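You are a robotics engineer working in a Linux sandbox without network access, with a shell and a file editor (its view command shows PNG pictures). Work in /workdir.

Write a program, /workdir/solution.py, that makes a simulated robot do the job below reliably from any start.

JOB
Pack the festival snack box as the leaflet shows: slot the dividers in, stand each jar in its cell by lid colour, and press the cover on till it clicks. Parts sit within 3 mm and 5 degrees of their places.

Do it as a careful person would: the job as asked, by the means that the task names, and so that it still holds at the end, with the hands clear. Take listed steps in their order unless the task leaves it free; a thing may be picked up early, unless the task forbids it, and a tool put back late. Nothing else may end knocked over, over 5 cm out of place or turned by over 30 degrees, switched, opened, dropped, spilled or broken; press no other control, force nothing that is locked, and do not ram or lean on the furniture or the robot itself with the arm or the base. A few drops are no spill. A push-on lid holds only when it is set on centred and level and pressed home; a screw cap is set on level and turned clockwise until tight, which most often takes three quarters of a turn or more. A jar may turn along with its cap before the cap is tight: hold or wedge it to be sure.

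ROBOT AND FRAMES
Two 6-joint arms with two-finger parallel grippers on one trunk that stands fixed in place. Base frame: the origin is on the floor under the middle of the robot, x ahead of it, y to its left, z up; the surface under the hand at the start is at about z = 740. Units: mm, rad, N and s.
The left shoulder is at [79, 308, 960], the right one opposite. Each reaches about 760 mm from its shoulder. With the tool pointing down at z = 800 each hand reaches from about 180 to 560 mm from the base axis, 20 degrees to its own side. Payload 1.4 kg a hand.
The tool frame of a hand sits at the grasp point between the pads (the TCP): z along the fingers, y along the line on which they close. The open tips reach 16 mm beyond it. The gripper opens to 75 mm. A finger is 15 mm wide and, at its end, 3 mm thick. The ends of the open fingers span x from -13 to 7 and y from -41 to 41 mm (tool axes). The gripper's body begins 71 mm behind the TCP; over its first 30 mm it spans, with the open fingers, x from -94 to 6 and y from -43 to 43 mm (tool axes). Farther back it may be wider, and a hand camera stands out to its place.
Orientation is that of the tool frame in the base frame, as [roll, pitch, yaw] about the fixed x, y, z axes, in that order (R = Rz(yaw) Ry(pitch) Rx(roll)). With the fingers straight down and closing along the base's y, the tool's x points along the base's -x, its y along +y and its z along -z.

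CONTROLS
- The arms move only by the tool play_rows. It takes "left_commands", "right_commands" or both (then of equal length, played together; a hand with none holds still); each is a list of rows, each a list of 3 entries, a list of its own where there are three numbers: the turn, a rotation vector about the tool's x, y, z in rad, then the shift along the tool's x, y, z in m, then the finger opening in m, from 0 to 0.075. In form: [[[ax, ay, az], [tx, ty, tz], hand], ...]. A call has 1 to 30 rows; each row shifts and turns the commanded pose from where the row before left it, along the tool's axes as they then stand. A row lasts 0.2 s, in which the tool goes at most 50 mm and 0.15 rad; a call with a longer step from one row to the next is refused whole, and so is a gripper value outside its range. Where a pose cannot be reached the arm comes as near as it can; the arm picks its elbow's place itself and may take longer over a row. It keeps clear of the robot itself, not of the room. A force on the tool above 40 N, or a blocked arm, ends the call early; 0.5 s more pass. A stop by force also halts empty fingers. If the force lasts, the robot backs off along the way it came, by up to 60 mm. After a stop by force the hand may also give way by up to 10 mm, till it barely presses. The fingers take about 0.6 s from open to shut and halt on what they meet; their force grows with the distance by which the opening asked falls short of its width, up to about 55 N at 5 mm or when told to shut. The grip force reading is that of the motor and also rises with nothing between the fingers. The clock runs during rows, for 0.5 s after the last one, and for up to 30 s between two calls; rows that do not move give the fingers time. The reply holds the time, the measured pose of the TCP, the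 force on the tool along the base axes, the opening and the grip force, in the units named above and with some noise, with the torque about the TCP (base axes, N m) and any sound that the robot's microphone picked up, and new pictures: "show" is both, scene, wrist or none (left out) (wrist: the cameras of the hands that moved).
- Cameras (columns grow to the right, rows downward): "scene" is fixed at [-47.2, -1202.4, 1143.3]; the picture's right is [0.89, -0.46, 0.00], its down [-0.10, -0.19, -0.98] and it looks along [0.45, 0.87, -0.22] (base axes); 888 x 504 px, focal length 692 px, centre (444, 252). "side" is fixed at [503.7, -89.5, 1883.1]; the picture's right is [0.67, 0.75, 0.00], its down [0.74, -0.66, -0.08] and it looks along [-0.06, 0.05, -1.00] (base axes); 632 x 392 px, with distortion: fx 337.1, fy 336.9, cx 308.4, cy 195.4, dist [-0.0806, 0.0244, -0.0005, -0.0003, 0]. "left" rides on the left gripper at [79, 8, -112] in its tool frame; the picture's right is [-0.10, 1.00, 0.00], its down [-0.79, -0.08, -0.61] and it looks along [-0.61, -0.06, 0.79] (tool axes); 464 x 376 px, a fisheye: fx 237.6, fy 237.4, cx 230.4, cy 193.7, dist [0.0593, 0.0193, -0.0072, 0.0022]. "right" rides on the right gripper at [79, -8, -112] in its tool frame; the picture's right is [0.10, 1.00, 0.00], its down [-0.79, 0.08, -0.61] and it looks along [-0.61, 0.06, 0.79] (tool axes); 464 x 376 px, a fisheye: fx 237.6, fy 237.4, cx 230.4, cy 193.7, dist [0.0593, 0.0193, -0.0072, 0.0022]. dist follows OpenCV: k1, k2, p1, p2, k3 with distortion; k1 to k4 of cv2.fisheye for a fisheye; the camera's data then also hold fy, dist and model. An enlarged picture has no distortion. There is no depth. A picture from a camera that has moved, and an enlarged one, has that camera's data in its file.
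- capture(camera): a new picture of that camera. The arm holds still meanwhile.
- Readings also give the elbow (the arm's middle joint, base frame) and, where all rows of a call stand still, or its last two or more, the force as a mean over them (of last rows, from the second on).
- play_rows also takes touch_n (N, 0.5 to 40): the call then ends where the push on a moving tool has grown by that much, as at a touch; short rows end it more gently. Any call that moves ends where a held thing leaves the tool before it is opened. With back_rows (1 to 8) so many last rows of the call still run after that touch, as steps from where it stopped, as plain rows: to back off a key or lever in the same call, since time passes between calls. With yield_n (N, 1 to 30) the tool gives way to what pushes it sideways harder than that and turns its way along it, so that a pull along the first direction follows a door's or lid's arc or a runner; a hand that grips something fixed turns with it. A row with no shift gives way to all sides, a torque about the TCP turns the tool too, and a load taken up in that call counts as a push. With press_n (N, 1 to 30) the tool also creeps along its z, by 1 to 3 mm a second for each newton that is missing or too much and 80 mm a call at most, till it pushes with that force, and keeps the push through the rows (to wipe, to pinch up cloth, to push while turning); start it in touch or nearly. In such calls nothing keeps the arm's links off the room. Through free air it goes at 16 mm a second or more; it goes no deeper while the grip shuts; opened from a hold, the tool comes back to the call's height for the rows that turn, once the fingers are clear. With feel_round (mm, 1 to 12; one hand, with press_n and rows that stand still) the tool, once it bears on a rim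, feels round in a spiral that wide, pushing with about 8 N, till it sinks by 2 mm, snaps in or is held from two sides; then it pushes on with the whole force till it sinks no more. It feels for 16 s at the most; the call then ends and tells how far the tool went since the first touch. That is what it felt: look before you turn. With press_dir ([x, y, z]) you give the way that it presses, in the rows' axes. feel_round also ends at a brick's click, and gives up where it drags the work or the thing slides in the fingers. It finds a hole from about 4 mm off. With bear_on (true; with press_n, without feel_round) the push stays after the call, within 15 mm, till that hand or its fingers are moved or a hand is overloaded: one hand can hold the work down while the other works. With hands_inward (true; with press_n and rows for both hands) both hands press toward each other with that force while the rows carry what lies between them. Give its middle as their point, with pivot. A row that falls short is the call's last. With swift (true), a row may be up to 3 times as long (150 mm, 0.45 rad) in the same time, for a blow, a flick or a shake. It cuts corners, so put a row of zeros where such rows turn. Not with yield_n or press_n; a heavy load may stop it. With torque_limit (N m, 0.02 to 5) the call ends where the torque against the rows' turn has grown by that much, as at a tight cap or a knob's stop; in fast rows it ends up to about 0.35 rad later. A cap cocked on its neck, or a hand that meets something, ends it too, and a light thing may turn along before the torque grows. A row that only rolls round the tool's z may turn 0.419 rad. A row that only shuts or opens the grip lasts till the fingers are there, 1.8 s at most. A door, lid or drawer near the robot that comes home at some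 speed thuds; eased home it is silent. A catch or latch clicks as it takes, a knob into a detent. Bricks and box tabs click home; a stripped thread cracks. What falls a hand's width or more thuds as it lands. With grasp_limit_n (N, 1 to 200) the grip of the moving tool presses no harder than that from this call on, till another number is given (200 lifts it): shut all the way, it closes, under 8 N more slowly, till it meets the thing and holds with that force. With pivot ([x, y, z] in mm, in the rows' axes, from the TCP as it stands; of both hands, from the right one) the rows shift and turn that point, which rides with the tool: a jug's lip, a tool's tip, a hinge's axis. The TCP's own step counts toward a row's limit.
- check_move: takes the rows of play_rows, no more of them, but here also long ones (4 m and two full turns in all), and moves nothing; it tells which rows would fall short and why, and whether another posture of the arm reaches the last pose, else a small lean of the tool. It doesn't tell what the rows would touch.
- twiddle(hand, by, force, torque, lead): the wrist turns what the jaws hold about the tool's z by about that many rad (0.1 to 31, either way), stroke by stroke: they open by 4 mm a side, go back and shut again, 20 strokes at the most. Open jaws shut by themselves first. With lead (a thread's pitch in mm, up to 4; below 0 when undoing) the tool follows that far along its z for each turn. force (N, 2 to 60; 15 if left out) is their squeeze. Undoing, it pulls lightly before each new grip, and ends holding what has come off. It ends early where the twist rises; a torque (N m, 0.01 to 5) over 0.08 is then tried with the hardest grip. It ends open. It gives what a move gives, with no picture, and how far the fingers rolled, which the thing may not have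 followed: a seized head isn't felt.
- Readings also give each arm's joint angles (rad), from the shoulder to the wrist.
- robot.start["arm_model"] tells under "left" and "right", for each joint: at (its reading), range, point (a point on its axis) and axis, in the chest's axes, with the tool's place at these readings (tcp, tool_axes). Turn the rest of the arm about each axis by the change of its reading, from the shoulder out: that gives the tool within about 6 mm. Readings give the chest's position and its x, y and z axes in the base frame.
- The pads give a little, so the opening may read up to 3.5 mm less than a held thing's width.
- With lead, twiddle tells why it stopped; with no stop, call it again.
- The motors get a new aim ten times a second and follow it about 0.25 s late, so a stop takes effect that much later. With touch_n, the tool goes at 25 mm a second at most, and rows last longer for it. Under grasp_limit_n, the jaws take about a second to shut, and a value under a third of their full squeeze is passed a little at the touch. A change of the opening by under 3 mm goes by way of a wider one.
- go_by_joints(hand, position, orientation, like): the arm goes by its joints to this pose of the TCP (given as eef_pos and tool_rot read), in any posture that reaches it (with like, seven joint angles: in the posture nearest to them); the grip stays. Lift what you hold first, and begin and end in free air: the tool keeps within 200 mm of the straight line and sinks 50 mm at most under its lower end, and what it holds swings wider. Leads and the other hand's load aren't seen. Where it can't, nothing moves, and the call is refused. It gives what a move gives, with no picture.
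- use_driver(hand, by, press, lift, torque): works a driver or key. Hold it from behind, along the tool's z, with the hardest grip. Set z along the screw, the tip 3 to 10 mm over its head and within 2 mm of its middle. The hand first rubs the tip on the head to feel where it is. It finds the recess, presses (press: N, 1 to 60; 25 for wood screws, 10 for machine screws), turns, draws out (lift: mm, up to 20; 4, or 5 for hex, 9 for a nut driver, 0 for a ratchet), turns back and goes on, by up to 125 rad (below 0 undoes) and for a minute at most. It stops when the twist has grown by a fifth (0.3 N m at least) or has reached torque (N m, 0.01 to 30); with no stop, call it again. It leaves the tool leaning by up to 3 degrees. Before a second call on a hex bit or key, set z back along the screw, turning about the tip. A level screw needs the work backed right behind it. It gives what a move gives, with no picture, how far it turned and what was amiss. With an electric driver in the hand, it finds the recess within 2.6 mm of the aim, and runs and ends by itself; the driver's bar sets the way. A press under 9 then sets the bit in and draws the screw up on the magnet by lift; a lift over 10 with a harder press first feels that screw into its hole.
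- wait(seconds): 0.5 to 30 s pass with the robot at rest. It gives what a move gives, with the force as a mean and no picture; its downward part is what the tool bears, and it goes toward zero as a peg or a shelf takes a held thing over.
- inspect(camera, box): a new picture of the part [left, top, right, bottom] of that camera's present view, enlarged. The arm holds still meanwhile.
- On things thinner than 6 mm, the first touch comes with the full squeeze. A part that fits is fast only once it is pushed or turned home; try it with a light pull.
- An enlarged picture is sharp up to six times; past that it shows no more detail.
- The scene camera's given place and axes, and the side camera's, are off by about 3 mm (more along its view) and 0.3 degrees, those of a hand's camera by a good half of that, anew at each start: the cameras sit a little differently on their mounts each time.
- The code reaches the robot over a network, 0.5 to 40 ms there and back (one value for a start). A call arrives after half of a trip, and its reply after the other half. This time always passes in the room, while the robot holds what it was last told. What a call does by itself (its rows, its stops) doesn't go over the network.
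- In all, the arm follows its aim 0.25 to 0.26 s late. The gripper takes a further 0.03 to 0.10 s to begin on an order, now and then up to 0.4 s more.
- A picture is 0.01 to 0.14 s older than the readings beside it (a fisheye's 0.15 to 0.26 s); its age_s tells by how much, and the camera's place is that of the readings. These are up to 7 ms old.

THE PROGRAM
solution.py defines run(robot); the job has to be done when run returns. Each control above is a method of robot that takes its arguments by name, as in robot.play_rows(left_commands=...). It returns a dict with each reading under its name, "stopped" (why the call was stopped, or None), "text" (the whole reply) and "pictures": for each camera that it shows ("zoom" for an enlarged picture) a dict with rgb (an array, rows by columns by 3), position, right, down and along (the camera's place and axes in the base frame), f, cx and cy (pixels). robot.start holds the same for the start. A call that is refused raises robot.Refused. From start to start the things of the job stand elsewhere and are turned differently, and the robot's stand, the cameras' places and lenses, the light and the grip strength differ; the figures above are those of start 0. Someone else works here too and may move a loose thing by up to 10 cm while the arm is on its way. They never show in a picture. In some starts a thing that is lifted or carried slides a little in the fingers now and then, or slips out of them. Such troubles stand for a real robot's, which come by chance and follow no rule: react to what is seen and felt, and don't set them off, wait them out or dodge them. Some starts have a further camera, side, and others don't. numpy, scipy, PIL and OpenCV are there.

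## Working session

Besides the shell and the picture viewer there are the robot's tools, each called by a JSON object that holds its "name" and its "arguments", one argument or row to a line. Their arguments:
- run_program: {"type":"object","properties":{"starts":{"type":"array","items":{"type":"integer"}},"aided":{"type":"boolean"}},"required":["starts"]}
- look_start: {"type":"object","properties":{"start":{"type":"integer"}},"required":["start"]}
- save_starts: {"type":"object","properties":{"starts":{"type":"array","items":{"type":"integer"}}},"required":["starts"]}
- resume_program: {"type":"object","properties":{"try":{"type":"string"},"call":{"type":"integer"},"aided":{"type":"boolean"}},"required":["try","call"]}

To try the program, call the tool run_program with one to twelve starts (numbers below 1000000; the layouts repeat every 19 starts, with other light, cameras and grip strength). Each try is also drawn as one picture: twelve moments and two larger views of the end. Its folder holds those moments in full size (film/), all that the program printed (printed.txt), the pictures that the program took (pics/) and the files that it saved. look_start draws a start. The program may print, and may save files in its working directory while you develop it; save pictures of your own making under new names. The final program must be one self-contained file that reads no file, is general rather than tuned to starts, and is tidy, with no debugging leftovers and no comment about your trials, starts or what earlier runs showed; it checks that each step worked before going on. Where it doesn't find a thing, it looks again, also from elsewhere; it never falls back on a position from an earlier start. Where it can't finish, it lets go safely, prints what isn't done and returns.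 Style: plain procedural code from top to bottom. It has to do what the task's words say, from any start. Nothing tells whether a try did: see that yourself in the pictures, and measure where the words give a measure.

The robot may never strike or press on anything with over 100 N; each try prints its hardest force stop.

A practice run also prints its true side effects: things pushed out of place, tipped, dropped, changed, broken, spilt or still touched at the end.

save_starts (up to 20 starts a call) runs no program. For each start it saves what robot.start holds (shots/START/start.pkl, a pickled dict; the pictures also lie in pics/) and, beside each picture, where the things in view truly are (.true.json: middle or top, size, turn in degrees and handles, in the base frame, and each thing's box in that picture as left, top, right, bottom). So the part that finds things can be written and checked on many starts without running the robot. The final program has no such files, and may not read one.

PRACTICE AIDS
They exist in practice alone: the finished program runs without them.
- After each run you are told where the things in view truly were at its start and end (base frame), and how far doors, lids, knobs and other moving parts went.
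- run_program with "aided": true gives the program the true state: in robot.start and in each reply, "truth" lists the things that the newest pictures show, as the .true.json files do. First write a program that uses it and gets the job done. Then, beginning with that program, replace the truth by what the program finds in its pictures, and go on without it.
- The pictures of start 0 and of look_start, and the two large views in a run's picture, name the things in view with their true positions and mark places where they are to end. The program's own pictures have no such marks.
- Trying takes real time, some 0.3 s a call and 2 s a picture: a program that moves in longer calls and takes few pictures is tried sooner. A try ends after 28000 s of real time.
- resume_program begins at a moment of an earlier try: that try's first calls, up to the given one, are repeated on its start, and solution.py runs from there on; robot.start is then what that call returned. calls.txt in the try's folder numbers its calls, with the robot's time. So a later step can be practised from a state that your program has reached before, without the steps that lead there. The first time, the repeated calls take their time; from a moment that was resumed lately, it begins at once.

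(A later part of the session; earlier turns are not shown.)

```bash
cd /workdir; cat src/p3_vision.py
```

```text
# ---------------------------------------------------------------- fitting a shape to a picture

def project(pic, P):
    return P[..., :2] / np.maximum(P[..., 2:], 1e-3) * pic['f'] + pic['centre']


def in_picture(pic, uv, margin=4):
    return np.all((uv > margin) & (uv < np.array(pic['rgb'].shape[1::-1]) - 1 - margin), -1)


def sample(image, uv):
    uv = np.clip(uv, -1e4, 1e4).astype(np.float32)
    return cv2.remap(image, uv[..., 0], uv[..., 1], cv2.INTER_LINEAR, borderMode=cv2.BORDER_REPLICATE)


def tint(rgb):
    return -np.diff(np.log(rgb + 8.0))


def likeness(tints, paint):
    odd = np.maximum(np.maximum(LOWEST[paint] - tints, tints - HIGHEST[paint]), 0).sum(-1)
    return np.exp(-(odd / 0.15) ** 2)


def cast(pic, scene, uv):
    """The paint and the number of the solid that each pixel sees. scene: (pose in the camera's frame, shape) pairs."""
    rays = np.c_[(uv - pic['centre']) / pic['f'], np.ones(len(uv))]
    unit = rays / length(rays, 1)[:, None]
    depth, paint, owner = np.full(len(uv), 1e6), np.zeros(len(uv), int), np.full(len(uv), -1)
    for number, (T, piece) in enumerate((T, piece) for T, shape in scene for piece in shape):
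        middle = apply(T, piece['middle'])
        near = np.flatnonzero((unit @ middle) ** 2 > middle @ middle - piece['radius'] ** 2)
        if len(near):
            normals = piece['planes'][:, :3] @ T[:3, :3].T
            slope = rays[near] @ normals.T + 1e-12
            meet = (normals @ T[:3, 3] - piece['planes'][:, 3]) / slope
            enter = np.where(slope < 0, meet, -1e9).max(1)
            hit = (enter > 0) & (enter < np.where(slope > 0, meet, 1e9).min(1)) & (enter < depth[near])
            depth[near[hit]], paint[near[hit]], owner[near[hit]] = enter[hit], piece['paint'], number
    return paint, owner


def outline(pic, T, shape, others):
    """The visible marks on a shape's outline: places, pixels, outward normals, and the paints inside and outside."""
    marks = np.vstack([np.c_[piece['marks'], np.full(len(piece['marks']), i)] for i, piece in enumerate(shape)])
    view = marks[:, :3] - inv(T)[:3, 3]
    P = apply(T, marks[:, :3])
    uv = project(pic, P)
    keep = (np.sum(view * marks[:, 6:9], 1) * np.sum(view * marks[:, 9:12], 1) < 0) & (P[:, 2] > 20) & in_picture(pic, uv)
    marks, view, uv = marks[keep], view[keep], uv[keep]
    across = np.cross(view, marks[:, 3:6])
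    across *= np.sign(np.sum(across * (marks[:, 6:9] + marks[:, 9:12]), 1))[:, None]
    normal = (across @ T[:3, :3].T)[:, :2]
    normal /= length(normal, 1)[:, None] + 1e-9
    seen = cast(pic, [(T, shape)] + others, np.vstack([uv + k * normal for k in (-1.6, -0.2, 0.5, 2.5)]))
    paint, owner = (a.reshape(4, len(uv)) for a in seen)
    keep = ((owner[1] == marks[:, 12]) & (paint[0] == paint[1]) & (paint[1] != paint[2]) & (paint[2] == paint[3])
            & (paint[2] != PAINT_NUMBER['hand']))
    return marks[keep, :3], uv[keep], normal[keep], paint[1, keep], paint[2, keep]


def edge_scores(pic, uv, normal, inner, outer, reach):
    """How well each place along the normals looks like the step from the inner paint to the outer, and where it lies."""
    steps = np.arange(-reach - 3, reach + 4)
    line = uv[:, None] + steps[:, None] * normal[:, None]
    along = normal[:, None, ::-1] * [1, -1]
    rgb = np.mean([sample(pic['rgb'], line + k * along) for k in (-1.5, -0.5, 0.5, 1.5)], 0)
    inside, outside = (rgb[:, 1:-5] + rgb[:, 2:-4]) / 2, (rgb[:, 4:-2] + rgb[:, 5:-1]) / 2
    way = (USUAL[inner] - USUAL[outer]) * [1, 0.6]
    step = np.sum((tint(inside) - tint(outside)) * (way / (length(way, 1)[:, None] + 1e-9))[:, None], 2)
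    brighter = np.log((inside.sum(2) + 24) / (outside.sum(2) + 24))
    alike, lit = length(way, 1)[:, None] < 0.1, np.isin(inner, LIT)[:, None]
    step = np.where(lit, np.maximum(step * ~alike, brighter), np.where(alike, np.abs(brighter), step))
    score = (np.tanh(np.maximum(step - 0.04, 0) / 0.2) * likeness(tint(inside), inner[:, None])
             * (0.6 + 0.4 * likeness(tint(outside), outer[:, None])))
    slope = correlate1d(length(rgb[:, 2:] - rgb[:, :-2], 2), [0.2, 0.6, 0.2], axis=1)
    before, here, after = slope[:, 1:-3], slope[:, 2:-2], slope[:, 3:-1]
    peak = (here >= before) & (here > after)
    return score * peak, steps[3:-3] + peak * 0.5 * (before - after) / np.minimum(before - 2 * here + after, -1e-6)


def best_match(score, J, z, scale):
    """A search by a shrinking cloud of guesses for the change of z that puts most marks on an edge."""
    rng = np.random.default_rng(0)
    score, J = score[::len(J) // 250 + 1], J[::len(J) // 250 + 1]
    cloud = rng.normal(size=(1500, len(z))) * 1.3 * scale
    for blur in np.geomspace(max(0.35 * np.median(length(J, 1)) * scale, 1.2), 1.0, 6):
        width = int(2 * blur) + 1
        padded = np.pad(score, ((0, 0), (width + 1, width + 1)))
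        soft = np.max([np.roll(padded, k, 1) * np.exp(-0.5 * (k / blur) ** 2) for k in range(-width, width + 1)], 0)
        at = np.clip(np.rint(cloud @ J.T).astype(int) + soft.shape[1] // 2, 0, soft.shape[1] - 1)
        merit = soft[np.arange(len(J)), at].mean(1) - 0.004 * np.sum((z + cloud) ** 2, 1)
        best = cloud[np.argsort(-merit)[:60]]
        pick = rng.integers(60, size=(3, 900))
        cloud = np.vstack([best, best[pick[0] // 3] + 0.5 * (best[pick[1]] - best[pick[2]])])
    return best[0]


def fit(pic, T, shape, others, spread):
    """Moves a shape from T (camera's frame) onto its outline, by z times the columns of spread (one sigma each).

    Gives z, the information on it, and the share and the count of the marks that lie on an edge.
    """
    unit = np.eye(spread.shape[1])
    z = np.zeros(len(unit))
    for scale in (1.0, 0.3, 0, 0):
        X, uv, normal, inner, outer = outline(pic, T @ twist(spread @ z), shape, others)
        if len(X) < 8:
            return dict(z=z, info=0 * unit, share=0.0, count=0, marks=len(X))
        J = np.stack([np.sum((project(pic, apply(T @ twist(spread @ (z + 0.01 * e)), X)) - uv) * normal, 1) / 0.01
                      for e in unit], 1)
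        sway = np.percentile(length(J, 1), 70) * scale
        score, exact = edge_scores(pic, uv, normal, inner, outer, int(np.clip(3 * sway + 3, 6, 90)))
        dz = best_match(score, J, z, scale) if sway > 0.8 else 0 * z
        rows, noise = np.arange(len(X)), 0.5 ** 2 * max(1.0, len(X) / 25)
        for slack in (3.0, 2.0, 1.5, 1.2, 1.0):
            miss = exact - (J @ dz)[:, None]
            k = np.argmax(score * np.exp(-0.5 * (miss / (1.5 * slack)) ** 2), 1)
            weight = score[rows, k] / (1 + (miss[rows, k] / slack) ** 2) ** 2
            info = J.T @ (J * weight[:, None]) / noise
            dz = np.linalg.solve(info + unit, J.T @ (weight * exact[rows, k]) / noise - z)
        z = z + dz
    good = (score[rows, k] > 0.2) & (np.abs(exact[rows, k] - J @ dz) < 1.5)
    pic['dbg'] = (uv + normal * (J @ dz)[:, None], good, X, exact[rows, k] - J @ dz, inner, outer, normal)  # DEV
    return dict(z=z, info=info, share=good.mean(), count=int(good.sum()), marks=len(X))
```

```bash
cd /workdir; cat src/p4_filter.py
```

```text
# ---------------------------------------------------------------- what is known: the Kalman filter

# A joint's true angle differs from its reading by terms that go with: nothing, the load, the angle, the lead, chance.
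JOINT_TERMS = np.radians([[0] * 6, [0] * 6, [0] * 6, [-0.21, -0.12, -0.08, -0.1, -0.16, -0.1], [0] * 6]).ravel()
JOINT_SIGMA = np.radians([[1.7] * 6, [0, 0.1, 0.1, 0.6, 0.6, 0], [0.4] * 6, [0.06] * 6, [0.15] * 6]).ravel()
SLIDE = [3.0, 0.3, 3.0, 0.01, 0.05, 0.01]


def camera_frame(shot):
    return frame(Rotation.from_matrix(np.c_[shot['right'], shot['down'], shot['along']]).as_matrix(), shot['position'])


def new_world(robot):
    w = dict(robot=robot, arm={}, value={}, at={}, parent={}, P=np.zeros((0, 0)),
             wanted={}, kind={}, doubts={}, lost_at={}, packed={}, fixtures=[], sounds=[])
    for hand in HANDS:
        q = read_joints(robot.start, hand)
        lens = inv(forward(hand, q)) @ camera_frame(robot.start['pictures'][hand])
        w['arm'][hand] = dict(q=q, command=forward(hand, q), lead=np.zeros(6), gap=75.0, width=75.0, lens=lens, holds=None,
                              weight=0.0)
        set_state(w, hand + ' shoulder', shift(*SHOULDER[hand]), [4, 4, 10, 0.004, 0.004, 0.004])
        set_state(w, hand + ' joints', JOINT_TERMS.copy(), JOINT_SIGMA)
        set_state(w, hand + ' camera', lens, [1.8, 1.8, 2.2, 0.004, 0.004, 0.004], hand)
    return w


def set_state(w, name, value, sigma, parent=None, H=None):
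    """Gives an entry a new value with this uncertainty, beside what it takes over from other entries through H."""
    if name not in w['at']:
        w['at'][name] = slice(len(w['P']), len(w['P']) + len(sigma))
        w['P'] = np.pad(w['P'], (0, len(sigma)))
    at, P = w['at'][name], w['P']
    H = np.zeros((len(sigma), len(P))) if H is None else np.pad(H, ((0, 0), (0, len(P) - H.shape[1])))
    shared = H @ P
    P[at], P[:, at] = shared, shared.T
    P[at, at] = shared @ H.T
    w['value'][name], w['parent'][name] = value, parent
    loosen(w, name, sigma)


def loosen(w, name, sigma):
    """Adds uncertainty to an entry: in its own axes, or for a held part in those of the tool, about the pads."""
    spread = np.diag(sigma)
    if name in w['kind'] and w['parent'][name]:
        spread = adjoint(inv(w['value'][name]) @ shift(*PAD)) @ spread
    w['P'][w['at'][name], w['at'][name]] += spread @ spread.T


def joint_terms(hand, q, lead):
    factors = (np.ones(6), weight_torques(hand, q) - [0, 10, 6, 0, 0, 0], q, np.clip(lead / band(hand, q), -1, 1), np.ones(6))
    return np.hstack([np.diag(factor) for factor in factors])


def locate(w, name):
    """The pose of a hand, a camera or a part, and how it moves, in its own axes, with the filter's entries."""
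    if name is None:
        return np.eye(4), np.zeros((6, len(w['P'])))
    if name in HANDS:
        terms = joint_terms(name, w['arm'][name]['q'], w['arm'][name]['lead'])
        q = w['arm'][name]['q'] + terms @ w['value'][name + ' joints']
        parent, at, own = name + ' shoulder', w['at'][name + ' joints'], shift(*-SHOULDER[name]) @ forward(name, q)
        moves = block_diag(own[:3, :3].T, own[:3, :3].T) @ jacobian(name, q) @ terms
    else:
        parent, at, own, moves = w['parent'][name], w['at'][name], w['value'][name], np.eye(6)
    T, H = locate(w, parent)
    H = adjoint(inv(own)) @ H
    H[:, at] += moves
    return T @ own, H


def pose(w, name):
    return locate(w, name)[0]


def relate(w, seen_from, name):
    (A, HA), (B, HB) = locate(w, seen_from), locate(w, name)
    return inv(A) @ B, HB - adjoint(inv(B) @ A) @ HA


def place_of(w, name):
    return inv(pose(w, 'box')) @ pose(w, name)


def correct(w, H, spread, z, info):
    """Takes in a measurement: what H describes was found at spread @ z, where spread @ spread.T was its covariance."""
    gain = w['P'] @ H.T @ np.linalg.inv(spread).T
    unit = np.eye(len(z))
    P = w['P'] - gain @ (unit - np.linalg.inv(unit + info)) @ gain.T
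    w['P'] = (P + P.T) / 2
    change = gain @ z
    for name, value in w['value'].items():
        step = change[w['at'][name]]
        w['value'][name] = value @ twist(step) if value.ndim == 2 else value + step


def note_joints(w, hand, q, lead):
    """Takes in a new posture; the chance term of the joints' errors fades with the way gone."""
    arm = w['arm'][hand]
    kept = np.exp(-0.03 - length(q - arm['q']) / 0.6)
    at = slice(w['at'][hand + ' joints'].stop - 6, w['at'][hand + ' joints'].stop)
    w['value'][hand + ' joints'][-6:] *= kept
    w['P'][at] *= kept
    w['P'][:, at] *= kept
    w['P'][at, at] += np.diag(JOINT_SIGMA[-6:] ** 2) * (1 - kept ** 2)
    arm.update(q=q, lead=lead)


def scene_of(w, pic, without=None):
    """All known parts and both hands in the camera's frame."""
    to_camera = inv(pose(w, pic['camera']) @ pic['turn'])
    return ([(to_camera @ pose(w, name), SHAPES[kind]) for name, kind in w['kind'].items() if name != without]
            + [(to_camera @ pose(w, hand), pic['hands'][hand]) for hand in HANDS])


def measure(w, pic, name, share=None, count=10, surprise=6.0):
    """Looks for a part near its known place. Where enough of its outline is there, the filter takes that in."""
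    T, H = relate(w, pic['camera'], name)
    blur = np.diag([0.15, 0.15, 0.15, 0.001, 0.001, 0.001]) ** 2
    spread = np.linalg.cholesky(H @ w['P'] @ H.T + blur)
    found = fit(pic, inv(pic['turn']) @ T, SHAPES[w['kind'][name]], scene_of(w, pic, name), spread)
    share = share or (0.6 if w['kind'][name] in COLOURS else 0.45)
    seen = found['share'] >= share and found['count'] >= count and length(found['z']) < surprise
    pic.setdefault('fits', []).append((name, seen, found, pic.pop('dbg', None)))  # DEV
    if seen:
        correct(w, H, spread, found['z'], found['info'])
        pic['seen'].add(name)
    elif found['marks'] >= 25 and found['share'] < 0.35 and length(T[:3, 3]) < 400:
        pic['missed'].add(name)
    return seen


def measure_all(w, pic):
    """Measures every known part, the box first. A held part that is not where it was may have slid in the fingers."""
    eye = pose(w, pic['camera'])[:3, 3]
    for name in sorted(w['kind'], key=lambda name: (name != 'box', length(pose(w, name)[:3, 3] - eye))):
        if not w['parent'][name]:
            measure(w, pic, name)
        elif not measure(w, pic, name, surprise=3.5):
            loosen(w, name, SLIDE)
            measure(w, pic, name)


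def picture_of(w, hand, shot):
    arm = w['arm'][hand]
    return dict(rgb=shot['rgb'].astype(np.float32), f=shot['f'], centre=np.array([shot['cx'], shot['cy']]) - 0.5,
                camera=hand + ' camera', turn=inv(forward(hand, arm['q']) @ arm['lens']) @ camera_frame(shot),
                hands={h: hand_shape(w['arm'][h]['width']) for h in HANDS}, seen=set(), missed=set())


def forget(w, name):
    w['lost_at'][name] = np.r_[pose(w, name)[:2, 3], BOARD]
    del w['kind'][name]


def look(w, hand, toward=None, half=150):
    """Takes a picture with a hand's camera, measures the known parts in it and looks for the missing ones."""
    whole = w['robot'].start['pictures'][hand]
    middle = np.array([whole['cx'], 0])
    if toward is not None:
        ray = apply(inv(pose(w, hand + ' camera')), toward)
        middle = [whole['cx'], whole['cy']] + whole['f'] * np.arccos(ray[2] / length(ray)) * ray[:2] / (length(ray[:2]) + 1e-9)
    u, v = np.clip(middle, half, np.array(whole['rgb'].shape[1::-1]) - half).astype(int).tolist()
    reply = w['robot'].inspect(camera=hand, box=[u - half, v - half, u + half, v + half])
    pic = picture_of(w, hand, reply['pictures']['zoom'])
    measure_all(w, pic)
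    w['doubts'].update(dict.fromkeys(pic['seen'], 0))
    for name in sorted(pic['missed'] - pic['seen'] - {'box'} - set(w['packed'])):
        w['doubts'][name] += 2 if w['kind'][name] in COLOURS else 1
        if w['doubts'][name] >= 2 and not w['parent'][name]:
            forget(w, name)
    discover(w, pic)
    return pic
```

```bash
cd /workdir; cat src/p5_motion.py
```

```text
# ---------------------------------------------------------------- moving

SAG = np.radians([0, -0.25, -0.05, -0.17, 0, 0])
DRAG = 0.88                   # share of the band by which a moving joint trails
STIFFNESS = np.array([80, 80, 80, 10, 10, 10]) * 1000.0
CRUISE = BOARD + 145
FINGER = np.array([(x, y, 16 - h) for h in (0, 8, 16, 26, 36, 48, 61, 76)
                   for x, thick in ((-2 - 0.75 * h, 0.35), (2.5 - 0.4 * h, 0.35), (7, 0.1)) for y in (0, 3.5 + thick * h)])
GRIPPER_BODY = corners((-94, -44, 6), (-58, -20, 20, 58), (-71, -110))
CAMERA_BODY = corners((-16, 0, 16), (-16, 16), (-16, 0, 16))


class Slipped(Exception):
    """The part has left the fingers."""


def joints_for(w, hand, T, rough=False):
    """The joint readings at which the tool truly is at T."""
    true = inverse(hand, shift(*SHOULDER[hand]) @ inv(w['value'][hand + ' shoulder']) @ T)
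    errors = w['value'][hand + ' joints']
    return true - (errors[:6] if rough else joint_terms(hand, true - errors[:6], np.zeros(6)) @ errors)


def note_reply(w, hand, reply):
    arm = w['arm'][hand]
    q = read_joints(reply, hand)
    note_joints(w, hand, q, inverse(hand, arm['command']) - SAG - q)
    arm.update(width=reply[hand + '_width'], force=np.array(reply[hand + '_force']))
    w['sounds'].append(str(reply.get('heard')))


def reset_commands(w):
    """After a stop the commanded poses are not known; this sets them to where the tools are."""
    for hand, arm in w['arm'].items():
        arm['command'] = forward(hand, arm['q'])
        try:
            note_reply(w, hand, w['robot'].go_by_joints(
                hand=hand, position=arm['command'][:3, 3].tolist(),
                orientation=Rotation.from_matrix(arm['command'][:3, :3]).as_euler('xyz').tolist()))
        except w['robot'].Refused:
            pass


def play(w, hand, aims):
    """Commands these joint angles in turn, and lets the arm come to rest. False if the robot stopped short."""
    arm, steps, done = w['arm'][hand], [], True
    for aim in aims:
        goal = forward(hand, aim + SAG + arm['weight'] * jacobian(hand, aim, PAD)[2] / STIFFNESS)
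        way = untwist(inv(arm['command']) @ goal)
        for left in range(int(max(length(way[:3]) / 48, length(way[3:]) / 0.145)) + 1, 0, -1):
            steps.append((untwist(inv(arm['command']) @ goal) / left / [1000, 1000, 1000, 1, 1, 1]).round(4))
            arm['command'] = arm['command'] @ frame(rot(steps[-1][3:]), steps[-1][:3] * 1000)
    rows = [[step[3:].tolist(), step[:3].tolist(), arm['gap'] / 1000] for step in steps + [np.zeros(6)] * 3]
    while rows and done:
        reply = w['robot'].play_rows(**{hand + '_commands': rows[:30]})
        note_reply(w, hand, reply)
        rows, done = rows[30:], not reply['stopped'] and 'out of reach' not in reply['text']
    if not done:
        reset_commands(w)
    if arm['holds'] and arm['width'] < 0.3 * arm['grip']['width']:
        forget(w, arm['holds'])
        arm.update(holds=None, weight=0.0)
        raise Slipped
    return done


def set_gap(w, hand, gap):
    w['arm'][hand]['gap'] = gap
    play(w, hand, [])


def leg(w, hand, start, goal, speed, straight=True):
    """Joint angles, one set a row, that ease the tool from start to goal. speed: mm a row at the most."""
    way = untwist(inv(start) @ goal)
    share = np.linspace(0, 1, int(1.5 * max(length(way[:3]) / speed, length(way[3:]) / 0.13)) + 4)[1:, None]
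    share = share ** 2 * (3 - 2 * share)
    if straight:
        return [joints_for(w, hand, start @ twist(way * s)) for s in share]
    return list(joints_for(w, hand, start) * (1 - share) + joints_for(w, hand, goal) * share)


def follow(w, hand, path, wiggle=0.0):
    """Takes the joints along a path, each led by what its friction takes. A wiggle of the wrist helps a part to slide in."""
    arm, aims = w['arm'][hand], []
    lead = arm['lead'] - arm['weight'] * jacobian(hand, arm['q'], PAD)[2] / STIFFNESS
    sense = np.clip(lead / band(hand, arm['q']) / DRAG, -1, 1)
    wiggle = np.broadcast_to(wiggle, len(path))
    for row, (last, q) in enumerate(itertools.pairwise([joints_for(w, hand, pose(w, hand))] + path)):
        sense = np.clip(sense + (q - last) / 0.0015, -1, 1)
        if wiggle[row]:
            sense[3:] = np.minimum(wiggle[row], [9, 9, 1.4]) * (-1) ** ((row + np.arange(3)) // 2) * (row < len(path) - 1)
        aims.append(q + sense * DRAG * (band(hand, q) - w['value'][hand + ' joints'][18:24]))
    return play(w, hand, aims)


def move(w, hand, goal, speed=15.0, wiggle=0.0):
    return follow(w, hand, leg(w, hand, pose(w, hand), goal, speed), wiggle)


def misfit(T, goal, points):
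    """How far the points lie from where they would be at the goal: sideways, and in height."""
    miss = apply(T, points) - apply(goal, points)
    return length(miss[:, :2], 1).max(), np.abs(miss[:, 2]).max()


def settle(w, hand, goal, points, within):
    """Brings these points of the tool to the goal. A fading to and fro of the command frees the wrist from its friction."""
    bias = np.zeros(6)
    for _ in range(5):
        here = pose(w, hand)
        sideways, height = misfit(here, goal, points)
        if sideways < within and height < 3.5:
            return True
        if sideways > 6 or height > 3.5:
            move(w, hand, goal, 3)
            continue
        q = joints_for(w, hand, here)
        J = np.vstack([jacobian(hand, q, point)[:3] * [[1], [1], [0.2]] for point in points]) / np.sqrt(len(points))
        J = np.vstack([J, 20 * jacobian(hand, q)[3:]])
        miss = J @ (joints_for(w, hand, goal) - q)
        free = np.array([1, 0, 0, 1, 1, 1])
        for least in ([2, 0, 0, 0, 0, 0], 0.3, 0):
            step = np.linalg.lstsq(J * free, miss, rcond=1e-6)[0]
            free = free * (np.abs(step) * length(J, 0) >= least)
        swings = np.r_[np.repeat(np.linspace(1.4, 0.7, 6) * (-1) ** np.arange(6), 2), 0]
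        play(w, hand, [q + step + (swing * band(hand, q) - bias) * free for swing in swings])
        bias += 0.4 * (joints_for(w, hand, pose(w, hand)) - q - step) * free
    return False


def hand_points(w, hand, gap):
    """Points on the fingers, the gripper's body and the camera, in the tool's frame."""
    finger = FINGER + [0, gap / 2, 0]
    return np.vstack([finger, finger * [1, -1, 1], GRIPPER_BODY, CAMERA_BODY + w['arm'][hand]['lens'][:3, 3]])


def obstacles(w, without=None):
    """The planes that bound each thing standing about."""
    return w['fixtures'] + [piece['planes'] @ inv(w['value'][name]) for name, kind in w['kind'].items()
                            if name != without and w['parent'][name] is None for piece in BULK[kind]]


def clearance(points, things):
    planes = np.vstack(things)
    firsts = np.cumsum([0] + [len(thing) for thing in things[:-1]])
    return np.maximum.reduceat(points @ planes[:, :3].T + planes[:, 3], firsts, axis=1).min()


def raised(T, height):
    return shift(z=max(height - T[2, 3], 0)) @ T


def backed(tool, distance):
    """The tool drawn back upward, in the plane between its fingers."""
    up = [0, 0, 1] - tool[2, 1] * tool[:3, 1]
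    return shift(*up * distance / length(up)) @ tool


def rest_pose(hand):
    return frame(tool_axes(0.9 * SIDE[hand]), SHOULDER[hand] + [130, 200 * SIDE[hand], 20])


def travel_height(w, hand, start, end):
    """The height at which the hand and its load pass over everything, however they swing on the way."""
    points, held = hand_points(w, hand, 75), w['arm'][hand]['holds']
    if held:
        points = np.vstack([points, apply(w['value'][held], BLOCK[w['kind'][held]]['points'])])
    postures = np.linspace(inverse(hand, raised(start, CRUISE)), inverse(hand, raised(end, CRUISE)), 12)
    return CRUISE + max(BOARD + KNOB_TOP + 8 - min(apply(forward(hand, q), points)[:, 2].min() for q in postures), 0)


def travel(w, hand, goal):
    """Takes the hand to the goal over the top of everything."""
    for _ in range(3):
        here = pose(w, hand)
        if length((here - goal)[:2, 3]) < 10 and length(untwist(inv(here) @ goal)[3:]) < 0.1:
            return move(w, hand, goal, 25)
        height = travel_height(w, hand, here, goal)
        start, end = raised(here, height), raised(goal, height)
        path = leg(w, hand, here, start, 35) if here[2, 3] < height - 5 else []
        path += leg(w, hand, start, end, 42, straight=False)
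        path += leg(w, hand, end, goal, 25) if goal[2, 3] < height else []
        if follow(w, hand, path):
            return True
    return False


def park(w, hand):
    if length((pose(w, hand) - rest_pose(hand))[:3, 3]) > 40:
        travel(w, hand, rest_pose(hand))


def strain(w, hand, T):
    """How awkward a pose is for the arm; infinite out of reach."""
    q = joints_for(w, hand, T, rough=True)
    if np.any(q < JOINT_RANGE[0]) or np.any(q > JOINT_RANGE[1]):
        return np.inf
    return (max(-0.6 - q[2], 0) / 0.3) ** 2 + q[4] ** 2 + 0.1 * q[5] ** 2


def view_pose(w, hand, point, distance, turn, tilt, things):
    """The steepest pose from which the hand's camera sees the point past the fingers, or None."""
    heading = np.arctan2(*(point - SHOULDER[hand])[1::-1]) + turn
    for tilt in np.arange(tilt, 0.95, 0.05):
        R = tool_axes(heading, tilt)
        T = frame(R, point - R @ (w['arm'][hand]['lens'][:3, 3] + distance * np.array([-0.31, 0, 0.95])))
        T = raised(T, BOARD + 110)
        if strain(w, hand, T) < 1.5 and clearance(apply(T, hand_points(w, hand, 75)), things) > 25:
            return T
    return None


def view(w, hand, point, distance, turn=0.0, tilt=0.0):
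    """Goes and looks at a point. Gives the picture, or None if the hand has no view of it."""
    goal = view_pose(w, hand, np.array(point), distance, turn, tilt, obstacles(w))
    if goal is None:
        return None
    park(w, OTHER[hand])
    w['arm'][hand]['gap'] = 75.0
    travel(w, hand, goal)
    return look(w, hand)


def watch(w, hand, point):
    """Brings the other hand's camera to where it sees this hand's work from the side. False if there is no such place."""
    helper, held = OTHER[hand], w['arm'][hand]['holds']
    busy = [(hand, piece) for piece in hand_shape(75)] + ([(held, BLOCK[w['kind'][held]])] if held else [])
    things = obstacles(w) + [piece['planes'] @ inv(pose(w, name)) - [0, 0, 0, 45] for name, piece in busy]
    for distance in (380, 430, 480, 540):
        goal = view_pose(w, helper, point, distance, 0, 0.65, things)
        if goal is not None:
            w['arm'][helper]['gap'] = 75.0
            if length((pose(w, helper) - goal)[:3, 3]) > 20:
                travel(w, helper, goal)
            return True
    return False
```

```bash
cd /workdir; cat src/p6_find.py
```

```text
# ---------------------------------------------------------------- finding the parts

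GRID = 2.0
GRID_X, GRID_Y = np.arange(150, 870, GRID), np.arange(-700, 800, GRID)
# Seen from above, each kind is a patch: its height, its half sizes, and the step in which its turn is tried.
PATCH = dict(box=(15, 84, 113, 0.1), cover=(2, 92, 122, 0.035), long=(28, 115, 1.5, 0.025), short=(16, 86, 5, 0.06),
             **{colour: (49, 21, 21, np.pi) for colour in COLOURS})

# What it takes to believe in a part: the uncertainty of its patch, the share and count of marks on edges, the distance.
PROOF = dict(box=([15, 15, 0, 0, 0, 0.08], 0.5, 150, 800), cover=([4, 4, 0, 0, 0, 0.03], 0.55, 150, 480),
             long=([2, 2, 0, 0, 0, 0.02], 0.55, 65, 450), short=([6, 4, 0, 0, 0, 0.04], 0.65, 60, 450),
             **dict.fromkeys(COLOURS, ([3, 3, 0, 0, 0, 0], 0.8, 24, 450)))


def evidence(pic, kind):
    """How much each pixel looks like a part of this kind."""
    rgb = cv2.GaussianBlur(pic['rgb'], (0, 0), 0.8)
    tints = tint(rgb)
    if kind in ('long', 'cover'):
        level = np.log(rgb.min(2) + 8) if kind == 'long' else np.ascontiguousarray(tints[..., 1])
        ridge = np.tanh(cv2.morphologyEx(level, cv2.MORPH_TOPHAT, np.ones((11, 11))) / 0.2)
        return ridge * likeness(tints, PAINT_NUMBER['bright' if kind == 'long' else 'gold'])
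    paint = PAINT_NUMBER[dict(box='gold', short='orange').get(kind, kind)]
    return likeness(tints, paint) * np.clip(tints @ USUAL[paint] / (USUAL[paint] @ USUAL[paint]) / 0.6, 0, 1)


def stencil(kind, yaw):
    """Weights that reward evidence on the kind's patch and punish it just around."""
    _, half_x, half_y, _ = PATCH[kind]
    size = int(np.hypot(half_x, half_y) / GRID) + 6
    x, y = np.mgrid[-size:size + 1, -size:size + 1] * GRID
    beyond = np.maximum(np.abs(x * np.cos(yaw) + y * np.sin(yaw)) - half_x, np.abs(y * np.cos(yaw) - x * np.sin(yaw)) - half_y)
    if kind in COLOURS:
        beyond = np.hypot(x, y) - half_x
    if kind == 'cover':
        beyond = np.abs(beyond) - 2.5
    on, around = beyond < 0.5, (beyond > 4) & (beyond < 10)
    return (on / on.sum() - 0.8 * around / around.sum()).astype(np.float32)


def candidates(w, pic, kind):
    """Poses at which a part of this kind may stand, the likeliest first."""
    height, half_x, half_y, step = PATCH[kind]
    ground = np.stack(np.meshgrid(GRID_X, GRID_Y, [BOARD + height], indexing='ij'), -1)[:, :, 0]
    uv = project(pic, apply(inv(pose(w, pic['camera']) @ pic['turn']), ground))
    chart = sample(evidence(pic, kind).astype(np.float32), uv) * in_picture(pic, uv)
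    best, best_yaw = np.full(chart.shape, -1.0), np.zeros(chart.shape)
    for yaw in np.arange(-np.pi / 2, np.pi / 2, step):
        match = cv2.filter2D(chart, -1, stencil(kind, yaw), borderType=cv2.BORDER_CONSTANT)
        best_yaw[match > best] = yaw
        best = np.maximum(best, match)
    found = []
    while best.max() > 0.2 and len(found) < 8:
        at = np.unravel_index(best.argmax(), best.shape)
        found.append(shift(*ground[at][:2], BOARD, best_yaw[at]))
        near = np.abs(apply(inv(found[-1]), ground))
        best[(near[..., 0] < 1.5 * half_x) & (near[..., 1] < half_y + 12)] = -1
    return found


def by_notches(w, pic, T):
    """Shifts a long divider along itself onto the three notches in its top edge. None if they are not there."""
    x, y = np.arange(-100, 101), np.arange(-2.5, 3, 0.5)
    strip = np.stack(np.meshgrid(x, y, [DIVIDER_HEIGHT]), -1)[:, :, 0]
    uv = project(pic, apply(inv(pose(w, pic['camera']) @ pic['turn']) @ T, strip))
    level = cv2.blur(np.log(sample(pic['rgb'], uv).min(2) + 8), (3, 3))
    depth = (np.minimum(np.roll(level, 7, 1), np.roll(level, -7, 1)) - level).max(0)
    weakest = np.min([np.roll(depth, k * int(PITCH)) for k in (-1, 0, 1)], 0) * (np.abs(x) < 25)
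    return T @ shift(x[weakest.argmax()]) if weakest.max() > 0.08 and in_picture(pic, uv).all() else None


def overlaps(w, kind, T):
    """Whether a part at T would stand in a known one."""
    core = apply(T, np.vstack([FEET[kind] * share + [0, 0, 10] for share in (0, 0.2, 0.4, 0.6)]))
    return any(clearance(core, [BLOCK[other]['planes'] @ inv(pose(w, name))]) < 5 for name, other in w['kind'].items())


def missing(w, kind=None):
    return [name for name in w['wanted'] if name not in w['kind'] and kind in (None, w['wanted'][name])]


def discover(w, pic):
    """Looks in a picture for the parts whose places are not known."""
    for kind in dict.fromkeys(w['wanted'][name] for name in missing(w)):
        sigma, share, count, farthest = PROOF[kind]
        for T in candidates(w, pic, kind):
            T = by_notches(w, pic, T) if kind == 'long' else T
            if (T is None or not missing(w, kind) or overlaps(w, kind, T)
                    or length((T - pose(w, pic['camera']))[:3, 3]) > farthest):
                continue
            name = missing(w, kind)[0]
            set_state(w, name, T, sigma)
            w['kind'][name], w['doubts'][name] = kind, 0
            if not measure(w, pic, name, share, count):
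                del w['kind'][name]


def nearer_hand(point):
    return min(HANDS, key=lambda hand: length(point - SHOULDER[hand]))


def search(w, points, kind=None, distance=330.0):
    """Looks at these points, and then again from other sides, until no part of this kind is missing."""
    for (turn, tilt), point in itertools.product(((0, 0), (0.6, 0.2), (-0.6, 0.1)), points):
        if missing(w, kind):
            view(w, nearer_hand(point), point, distance, turn, tilt)
    return not missing(w, kind)


def find_box(w):
    """Finds the box and calibrates both arms on it. From then on its place counts as exact, and all else is told from it."""
    w['wanted'] = {'box': 'box'}
    if not search(w, [np.array([x, y, BOARD]) for x in (520, 380, 640) for y in (80, -120, 280, -320)], distance=450):
        return False
    for hand in HANDS:
        for distance, turn, tilt in ((330, 0, 0.1), (230, 0.7 * SIDE[hand], 0), (230, -0.6 * SIDE[hand], 0)):
            view(w, hand, pose(w, 'box')[:3, 3], distance, turn, tilt)
    H = locate(w, 'box')[1]
    correct(w, H, np.linalg.cholesky(H @ w['P'] @ H.T + 1e-10 * np.eye(6)), np.zeros(6), 1e6 * np.eye(6))
    return True


def find_parts(w, kind=None):
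    """Looks for the missing parts: where they were lost from sight, and then all round the box."""
    lost_at = [w['lost_at'][name] for name in missing(w, kind) if name in w['lost_at']]
    around = [(-90, -230), (-90, -370), (70, -350), (70, -210), (-160, 1), (-140, 270), (0, 270), (0, 0), (-60, 430), (0, -500)]
    return search(w, lost_at, kind) or search(w, [apply(pose(w, 'box'), [x, y, 0]) for x, y in around], kind)


# ---------------------------------------------------------------- reading the leaflet

def panel_outlines(w, pic):
    """The corners of each dark four-sided patch behind the box: top left, top right, bottom right, bottom left."""
    camera = inv(pose(w, 'box')) @ pose(w, pic['camera']) @ pic['turn']
    whiteness = cv2.GaussianBlur(pic['rgb'].min(2), (0, 0), 0.8)
    for level in np.geomspace(45, 200, 12):
        mask = cv2.morphologyEx((whiteness < level).astype(np.uint8), cv2.MORPH_OPEN, np.ones((3, 3)))
        for contour in cv2.findContours(mask, cv2.RETR_LIST, cv2.CHAIN_APPROX_SIMPLE)[0]:
            hull = cv2.convexHull(contour)
            quad = cv2.approxPolyDP(hull, 0.025 * cv2.arcLength(hull, True), True)[:, 0].astype(np.float32)
            if len(quad) == 4 and cv2.contourArea(contour) > max(1200, 0.85 * cv2.contourArea(hull)):
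                rays = np.c_[(quad - pic['centre']) / pic['f'], np.ones(4)] @ camera[:3, :3].T
                if np.all(rays[:, 0] > 0.05):
                    left, up = (rays[:, 1:] / rays[:, :1]).T
                    by_height = np.argsort(-up)
                    yield quad[sorted(by_height[:2], key=lambda i: -left[i]) + sorted(by_height[2:], key=lambda i: left[i])]


def read_panel(pic, quad):
    """The lid colours in the leaflet's view from above, far row first and from the left. None for any other patch."""
    frame_corners = np.float32([(1, 1), (1, -1), (-1, -1), (-1, 1)]) * np.float32(BOX[:2])
    warp = cv2.getPerspectiveTransform(frame_corners, quad)
    crossings = corners((PITCH / 2, -PITCH / 2), (PITCH, 0, -PITCH), (0,))[:, :2]
    patch = corners((-1, 0, 1), (-1, 0, 1), (0,))[:, :2]
    spots = np.vstack([CELLS[:, None] + 8 * patch, crossings[:, None] + 4 * patch, 1.15 * frame_corners[:, None] + patch])
    tints = tint(sample(cv2.GaussianBlur(pic['rgb'], (0, 0), 0.8), cv2.perspectiveTransform(spots, warp)))
    hues = USUAL[[PAINT_NUMBER[colour] for colour in COLOURS]]
    votes = np.argmax((tints[:-4] - np.median(tints[-4:], (0, 1))) @ hues.T / length(hues, 1), 2)
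    lids, between = votes[:len(CELLS)], votes[len(CELLS):]
    if np.all(lids == lids[:, :1]) and np.mean(between == COLOURS.index('yellow')) > 0.9 and len(set(lids[:, 0])) > 2:
        return [COLOURS[vote] for vote in lids[:, 0]]
    return None


def read_leaflet(w):
    """Looks along the leaflet behind the box until its view from above can be read."""
    for y, tilt, hand in itertools.product((0, 150, -150, 300), (0.45, 0.7), HANDS[::-1]):
        pic = view(w, hand, apply(pose(w, 'box'), [BOX[0] + 60, y, 40]), 300, 0.4 * SIDE[hand], tilt)
        for quad in panel_outlines(w, pic) if pic else ():
            colours = read_panel(pic, quad)
            if colours:
                return colours
    return None
```

```bash
cd /workdir; cat src/p7_plan.py
```

```text
# ---------------------------------------------------------------- choosing grasps

def grip(axes, point, closing, width, gap, cost):
    """A way to hold a part. closing marks the part's axes that the pads may close along; gap is the opening before."""
    return dict(tool=frame(axes, point - axes @ PAD), closing=np.array(closing), width=width, gap=gap, cost=cost)


def divider_grips(on_top, across):
    """By the top edge at these places along it, or across the width if the divider lies flat."""
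    grips = [grip(tool_axes(0, tilt), [x, 0, 20.5], [0, 1, 0], 3, 20, 2 * tilt ** 2 + (x / 60) ** 2 + (x > 0))
             for tilt in np.arange(0, 0.75, 0.1) for x in on_top]
    return grips + [grip(rot([np.pi / 2, 0, 0]) @ tool_axes(heading, tilt), [side * x, 0, DIVIDER_HEIGHT / 2], [0, 0, 1],
                         DIVIDER_HEIGHT, 39, 10 * tilt ** 2 + (x / 50) ** 2)
                    for heading in (0, np.pi) for tilt in (-0.3, 0, 0.3, 0.6) for x in across for side in (-1, 1)]


GRIPS = dict.fromkeys(COLOURS, [grip(tool_axes(0, tilt), [0, 0, 44.5], [1, 1, 0], 44, 53, 2 * tilt ** 2 + (tilt < 0))
                                for tilt in np.r_[-15, -12, -9:10, 12, 15, 18] / 10])
GRIPS.update(long=divider_grips((-20, -42, -74, 20), (20, 74, 92, 107)), short=divider_grips((0, -52), (12, 52, 66, 78)),
             cover=[grip(tool_axes(heading, tilt), [0, 0, 58], [1, 1, 0], 30, 55, 2 * tilt ** 2)
                    for heading in np.arange(12) * np.pi / 12 for tilt in np.arange(0, 0.75, 0.1)])


def grasp_at(w, hand, tool, gap, things, may_sink):
    """The cost of a pose of the open hand. Fingertips that would sink into the board are lifted onto it."""
    cost = strain(w, hand, tool) if tool[2, 2] < -0.5 else np.inf
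    if cost == np.inf:
        return dict(cost=cost)
    points = apply(tool, hand_points(w, hand, gap))
    sunk = max(BOARD - points[:, 2].min(), 0)
    room = clearance(points + [0, 0, sunk], things)
    if room < -1 or points[:, 2].min() < BOARD - may_sink:
        return dict(cost=np.inf)
    cost = max(cost, strain(w, hand, backed(tool, 38))) + (max(7 - room, 0) / 3) ** 2 + 5 * tool[2, 1] ** 2
    return dict(cost=cost, tool=shift(z=sunk) @ tool, gap=gap, on_board=sunk > 0)


def grasps(w, name, T, leans=()):
    """For each hand and grip, the easiest grasp of the part at T. By its top edge a divider may be held leaning."""
    kind, things, found = w['kind'][name], obstacles(w, name), {}
    turns = [shift(yaw=turn) for turn in np.linspace(0, 2 * np.pi, 24 if kind in COLOURS else 2, endpoint=False)]
    for hand, (number, way) in itertools.product(HANDS, enumerate(GRIPS[kind])):
        best = dict(cost=np.inf)
        for lean in [0] + [side * lean for lean in leans for side in (-1, 1) if way['width'] < 10]:
            cost = way['cost'] + min(50 * abs(lean), 8 + 5 * abs(lean))
            gap, leaning = way['gap'] + 65 * max(abs(lean) - 0.15, 0), T @ rolled(lean)
            for turn in turns if cost < best['cost'] else ():
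                grasp = grasp_at(w, hand, leaning @ turn @ way['tool'], gap, things, 14 if way['closing'][2] else -3)
                if cost + grasp['cost'] < best['cost']:
                    found[hand, number] = best = dict(grasp, cost=cost + grasp['cost'], lean=abs(lean))
    return found


def free_spots(w, name):
    """Spots on the board among the parts' first places with room for a jar, those between the arms first."""
    box = pose(w, 'box')
    things = obstacles(w, name) + [BLOCK['box']['planes'] @ inv(box)]
    points = apply(box, corners(range(-200, 100, 20), range(-400, 400, 20), (0,)))
    spots = []
    for point in sorted(points, key=lambda point: max(length(point - SHOULDER[hand]) for hand in HANDS)):
        if (np.max(w['area'] @ [*point[:2], 1]) < -JAR[0] and clearance(point[None], things) > 2 * JAR[0]
                and all(length(point - spot) > 70 for spot in spots)):
            spots.append(point)
    return [shift(*spot) for spot in spots[:12]]


def ledges(w, name):
    """Poses of a divider that lies flat across a near corner of the box or the cover, its top edge outward."""
    found = []
    for support, kind in w['kind'].items():
        if kind in ('box', 'cover'):
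            T, top = pose(w, support), BLOCK[kind]['points'][:, 2].max()
            for corner, skew in itertools.product(FEET[kind], (0, -0.35, 0.35)):
                outward = np.arctan2(*np.sign(corner[1::-1])) + skew
                ledge = T @ shift(*corner[:2], top + 1.5, outward + np.pi / 2) @ shift(y=40) @ rolled(np.pi / 2)
                above = apply(ledge, corners(np.linspace(-1.1, 1.1, 25) * HALF_LENGTH[w['kind'][name]], (0,), (-10, 14, 38)))
                if apply(T, corner)[0] < T[0, 3] and clearance(above, obstacles(w, name)) > 0:
                    found.append(ledge)
    return found


def stopovers(w, name):
    """Where a part can be left to be gripped anew: the places for the last stop, and those for a stop before that."""
    if w['kind'][name] in HALF_LENGTH:
        yield from [ledges(w, name)] * 2
    elif w['kind'][name] in COLOURS:
        spots = free_spots(w, name)
        yield spots
        yield spots + [T @ shift(z=JAR[0], yaw=turn) @ rolled(np.pi / 2) @ shift(z=-JAR[1] / 2)
                       for T in spots[::2] for turn in np.arange(4) * np.pi / 2]


def best_transfer(w, name, source, puts):
    """The easiest way to take the part at source with a hand and a grip that can also put it down."""
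    takes = grasps(w, name, source, (0.2, 0.4, 0.6, 0.75) if source[2, 2] < 0.99 else ())
    plans = [dict(cost=take['cost'] + puts[hand, number]['cost'], name=name, hand=hand, grip=GRIPS[w['kind'][name]][number],
                  take=take, put=puts[hand, number]) for (hand, number), take in takes.items() if (hand, number) in puts]
    return min(plans, key=lambda plan: plan['cost'], default=None)


def plan_transfer(w, names, place):
    """The next transfer on the way of one of these parts to a place in the box: straight there, else to a stopover."""
    def puts_at(name, T, onward=0.0):
        found = grasps(w, name, T, () if onward else np.arange(1, 6) * 0.03)
        return {key: dict(put, cost=put['cost'] + onward, place=inv(pose(w, 'box')) @ T, last=not onward)
                for key, put in found.items()}

    puts = {name: puts_at(name, pose(w, 'box') @ place) for name in names}
    plans = [plan for name in names if (plan := best_transfer(w, name, pose(w, name), puts[name]))]
    if plans:
        return min(plans, key=lambda plan: plan['cost'])
    for name in names:
        for stops in stopovers(w, name):
            ways = [way for T in stops if (onward := best_transfer(w, name, T, puts[name]))
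                    for way in puts_at(name, T, onward['cost']).items()]
            puts[name] = dict(sorted(ways, key=lambda way: -way[1]['cost']))
            if plan := best_transfer(w, name, pose(w, name), puts[name]):
                return plan
    return None
```

```bash
cd /workdir; cat src/p8_steps.py
```

```text
# ---------------------------------------------------------------- taking and putting

def attach(w, name, hand):
    """From now on the part rides with the tool; the pads have centred it and set it straight between them."""
    T, H = relate(w, hand, name)
    kind = w['kind'][name]
    held = apply(inv(T), PAD) * [kind in HALF_LENGTH, 0, 1]
    across = T[1, :3] * [kind not in HALF_LENGTH, 1, 0]
    R = rot(np.cross(T[:3, :3] @ across / length(across), [0, 1, 0])) @ T[:3, :3]
    T = frame(R, apply(T, held) * [1, 0, 1] - R @ held)
    A = adjoint(inv(T) @ shift(*PAD))
    turn = 0.012 if kind in HALF_LENGTH else 0.02
    set_state(w, name, T, [0.7, 0.3, 0.7, turn, turn, turn], hand, A @ np.diag([1, 0, 1, 0, 1, 0]) @ np.linalg.inv(A) @ H)
    w['arm'][hand].update(holds=name, weight=WEIGHT[kind])


def take(w, name, hand, tool):
    """Picks a part up. False if it is not where the grasp was planned for, or is not in the fingers."""
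    kind, arm = w['kind'][name], w['arm'][hand]
    known = {other: pose(w, other) for other in w['kind']}
    grip = inv(known[name]) @ tool
    park(w, OTHER[hand])
    arm['gap'] = 75.0
    travel(w, hand, shift(z=55) @ tool)
    arm['gap'] = OPEN_GAP[kind]
    if name not in look(w, hand)['seen'] or name not in w['kind']:
        return False
    if any(other not in w['kind'] or length((pose(w, other) - T)[:3, 3]) > 12 for other, T in known.items()):
        return False
    move(w, hand, pose(w, name) @ grip)
    settle(w, hand, pose(w, name) @ grip, PAD + corners((-20, 20), (0,), (0,)), 2.0)
    if name in look(w, hand)['seen'] and length((pose(w, name) - known[name])[:3, 3]) < 12:
        settle(w, hand, pose(w, name) @ grip, PAD + corners((-20, 20), (0,), (0,)), 2.0)
        set_gap(w, hand, 0.0)
        if max(GRIP_WIDTH[kind] - 5, 0.9) < arm['width'] < GRIP_WIDTH[kind] + 3:
            attach(w, name, hand)
            return True
        set_gap(w, hand, OPEN_GAP[kind])
    move(w, hand, shift(z=55) @ pose(w, hand))
    return False


def let_go(w, hand, place, sigma):
    """Opens the fingers and rises; the part is then expected at this place."""
    arm = w['arm'][hand]
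    name = arm['holds']
    arm.update(holds=None, weight=0.0)
    set_state(w, name, pose(w, 'box') @ place, sigma)
    set_gap(w, hand, OPEN_GAP[w['kind'][name]])
    move(w, hand, shift(z=55) @ pose(w, hand))


def turned_for(w, hand, place, tool):
    """The place for the held part, turned by the part's symmetry so that the tool gets the planned heading."""
    name = w['arm'][hand]['holds']
    turn = yaw_of(inv(pose(w, 'box') @ place) @ tool @ w['value'][name])
    return place @ shift(yaw=turn if w['kind'][name] in COLOURS else np.pi * np.round(turn / np.pi))


def tool_for(w, hand, place, height=0.0):
    return shift(z=height) @ pose(w, 'box') @ place @ inv(w['value'][w['arm'][hand]['holds']])


def look_with_both(w, hand, name, watched):
    """Whether the hand's own camera or that of the watching hand finds the part."""
    seen = look(w, hand)['seen']
    if watched and name in w['kind']:
        seen |= look(w, OTHER[hand], pose(w, name)[:3, 3], 85)['seen']
    return name in seen and name in w['kind']


def line_up(w, hand, place, height, within, watched=False):
    """Holds the part at this height above its place, until the pictures show it there."""
    name = w['arm'][hand]['holds']
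    feet = FEET[w['kind'][name]]
    for _ in range(4):
        look_with_both(w, hand, name, watched)
        sideways, up = misfit(place_of(w, name), shift(z=height) @ place, feet)
        if sideways < within + 0.4 and up < 4:
            return True
        settle(w, hand, tool_for(w, hand, place, height), apply(w['value'][name], feet), within)
    return False


def push(w, hand, forces):
    """Bears straight down through the pads, a row for each force. Each joint is led by its share."""
    q = w['arm'][hand]['q']
    return play(w, hand, [q - force * jacobian(hand, q, PAD)[2] / STIFFNESS for force in forces])


def off_by(w, name, place):
    """How far a part is from its place: a jar by its middle, other parts by their worst corner."""
    T = inv(place) @ place_of(w, name)
    if w['kind'][name] in COLOURS:
        return length(T[:3, 3])
    return max(misfit(T, shift(yaw=np.pi * np.round(yaw_of(T) / np.pi)), FEET[w['kind'][name]]))


def ease_in(w, hand, goal):
    """Lowers the held part lightly onto its opening; a fading wiggle then finds the way in."""
    path = leg(w, hand, pose(w, hand), goal, 5)
    follow(w, hand, path + path[-1:] * 16, np.r_[np.zeros(len(path)), np.linspace(5, 1.5, 16)])


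def put_jar(w, name, hand, place, plan):
    travel(w, hand, tool_for(w, hand, place, 45))
    line_up(w, hand, place, 45, 4.0)
    move(w, hand, tool_for(w, hand, place, 3.5), 8)
    line_up(w, hand, place, 3.5, 0.9)
    let_go(w, hand, shift(*place_of(w, name)[:2, 3], place[2, 3]), [2, 2, 0, 0, 0, 0])
    return look_with_both(w, hand, name, False) and off_by(w, name, place) < 2.0


def put_divider(w, name, hand, place, plan):
    lean = np.copysign(plan['lean'], (plan['put'] @ w['value'][name])[2, 1])
    held = place @ frame(rot([lean, 0, 0]), 0)
    feet = FEET[w['kind'][name]]
    travel(w, hand, tool_for(w, hand, held, 44))
    watched = watch(w, hand, apply(pose(w, 'box') @ place, [0, 0, 30]))
    for _ in range(6):
        loosen(w, name, 0.6 * np.array(SLIDE))
        line_up(w, hand, held, 42, 1.2, watched)
        ease_in(w, hand, tool_for(w, hand, held, 18))
        if misfit(place_of(w, name), held, feet)[1] < 24:
            break
        move(w, hand, tool_for(w, hand, held, 42), 8)
    else:
        return False
    if not lean:
        move(w, hand, tool_for(w, hand, place, -2), 5, wiggle=1.5)
        push(w, hand, [2, 4, 6, 6, 3, 0])
    let_go(w, hand, place, [0.4, 0.3, 3 if lean else 1, 0.01, 0.01, 0.002])
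    return look_with_both(w, hand, name, watched) and off_by(w, name, place) < 2.0


def put_cover(w, name, hand, place, plan):
    """Hooks the cover over one corner of the box, draws it against the walls, lays it level and presses it home."""
    corner = np.array([-1, -SIDE[hand], 0])
    slope = corner * 3.0 / COVER
    tipped = shift(z=BOX[2]) @ frame(rot([-slope[1], slope[0], 0]), 0) @ shift(yaw=yaw_of(place))
    travel(w, hand, tool_for(w, hand, tipped, 40))
    watched = watch(w, hand, apply(pose(w, 'box'), [0, 0, 40]))
    loosen(w, name, [2, 0, 2, 0.02, 0.03, 0.02])
    line_up(w, hand, tipped, 40, 3.0, watched)
    for _ in range(4):
        line_up(w, hand, shift(*2 * corner) @ tipped, 12, 1.2, watched)
        move(w, hand, tool_for(w, hand, shift(*2 * corner) @ tipped, -2), 3)
        look_with_both(w, hand, name, watched)  # DEV
        move(w, hand, tool_for(w, hand, shift(*-5 * corner) @ tipped, -4), 1.5, wiggle=2.0)
        look_with_both(w, hand, name, watched)  # DEV
        ease_in(w, hand, tool_for(w, hand, shift(*-2 * corner) @ place, -3))
        look_with_both(w, hand, name, watched)
        if off_by(w, name, place) < LEDGE - 2.5:
            break
        move(w, hand, tool_for(w, hand, tipped, 12), 8)
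    else:
        return False
    clicks = w['clicks']
    for force in (8, 12, 16, 20, 25, 30):
        if w['clicks'] == clicks:
            push(w, hand, [force - 3, force, force])
    push(w, hand, [8, 4, 0])
    let_go(w, hand, place, [0.7, 0.7, 2, 0.01, 0.01, 0.005])
    return look_with_both(w, hand, name, watched) and off_by(w, name, place) < 2.5 and w['clicks'] > clicks


def pack(w, kind, place):
    """Brings a part of this kind to its place in the box, and tries again until the pictures show it there."""
    put = put_jar if kind in COLOURS else put_cover if kind == 'cover' else put_divider
    for _ in range(6):
        find_parts(w, kind)
        goal = pose(w, 'box') @ place
        loose = [name for name in w['kind'] if w['kind'][name] == kind and name not in w['packed']]
        loose = [name for name in loose if np.all(np.abs(place_of(w, name)[:2, 3]) < BOX[:2])] or loose
        if not loose:
            return False
        target, plan = place, min((plan_transfer(w, name, pose(w, name), goal) for name in loose), key=lambda plan: plan['cost'])
        for name in loose:
            if plan['cost'] == np.inf and kind in COLOURS:
                target, plan = plan_relay(w, name, goal)
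        if plan['cost'] == np.inf:
            return False
        name, hand = plan['name'], plan['hand']
        try:
            if not take(w, name, hand, plan['take']):
                if name in w['kind']:
                    loosen(w, name, [2, 2, 0, 0, 0, 0.01])
            elif put(w, name, hand, turned_for(w, hand, target, plan['put']), plan) and target is place:
                w['packed'][name] = place
                return True
            elif w['arm'][hand]['holds']:
                return False
        except Slipped:
            pass
    return False


def run(robot):
    w = new_world(robot)
    if not find_box(w):
        return
    colours = read_leaflet(w)
    steps = [('long', shift(x, 0, FLOOR, np.pi / 2)) for x in (PITCH / 2, -PITCH / 2)]
    steps += [('short', shift(0, y, FLOOR)) for y in (-PITCH, 0, PITCH)]
    steps += [(colour, shift(*cell, FLOOR)) for colour, cell in zip(colours, CELLS)]
    steps += [('cover', shift(z=BOX[2] - LEDGE))]
    w['wanted'].update({f'{kind} {number}': kind for number, (kind, _) in enumerate(steps)})
    find_parts(w)
    w['layout'] = [(kind, pose(w, name)) for name, kind in w['kind'].items()]
    for kind, place in steps:
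        if not pack(w, kind, place):
            print('failed', kind)
            if any(arm['holds'] for arm in w['arm'].values()):
                return
    for hand in HANDS:
        park(w, hand)
```

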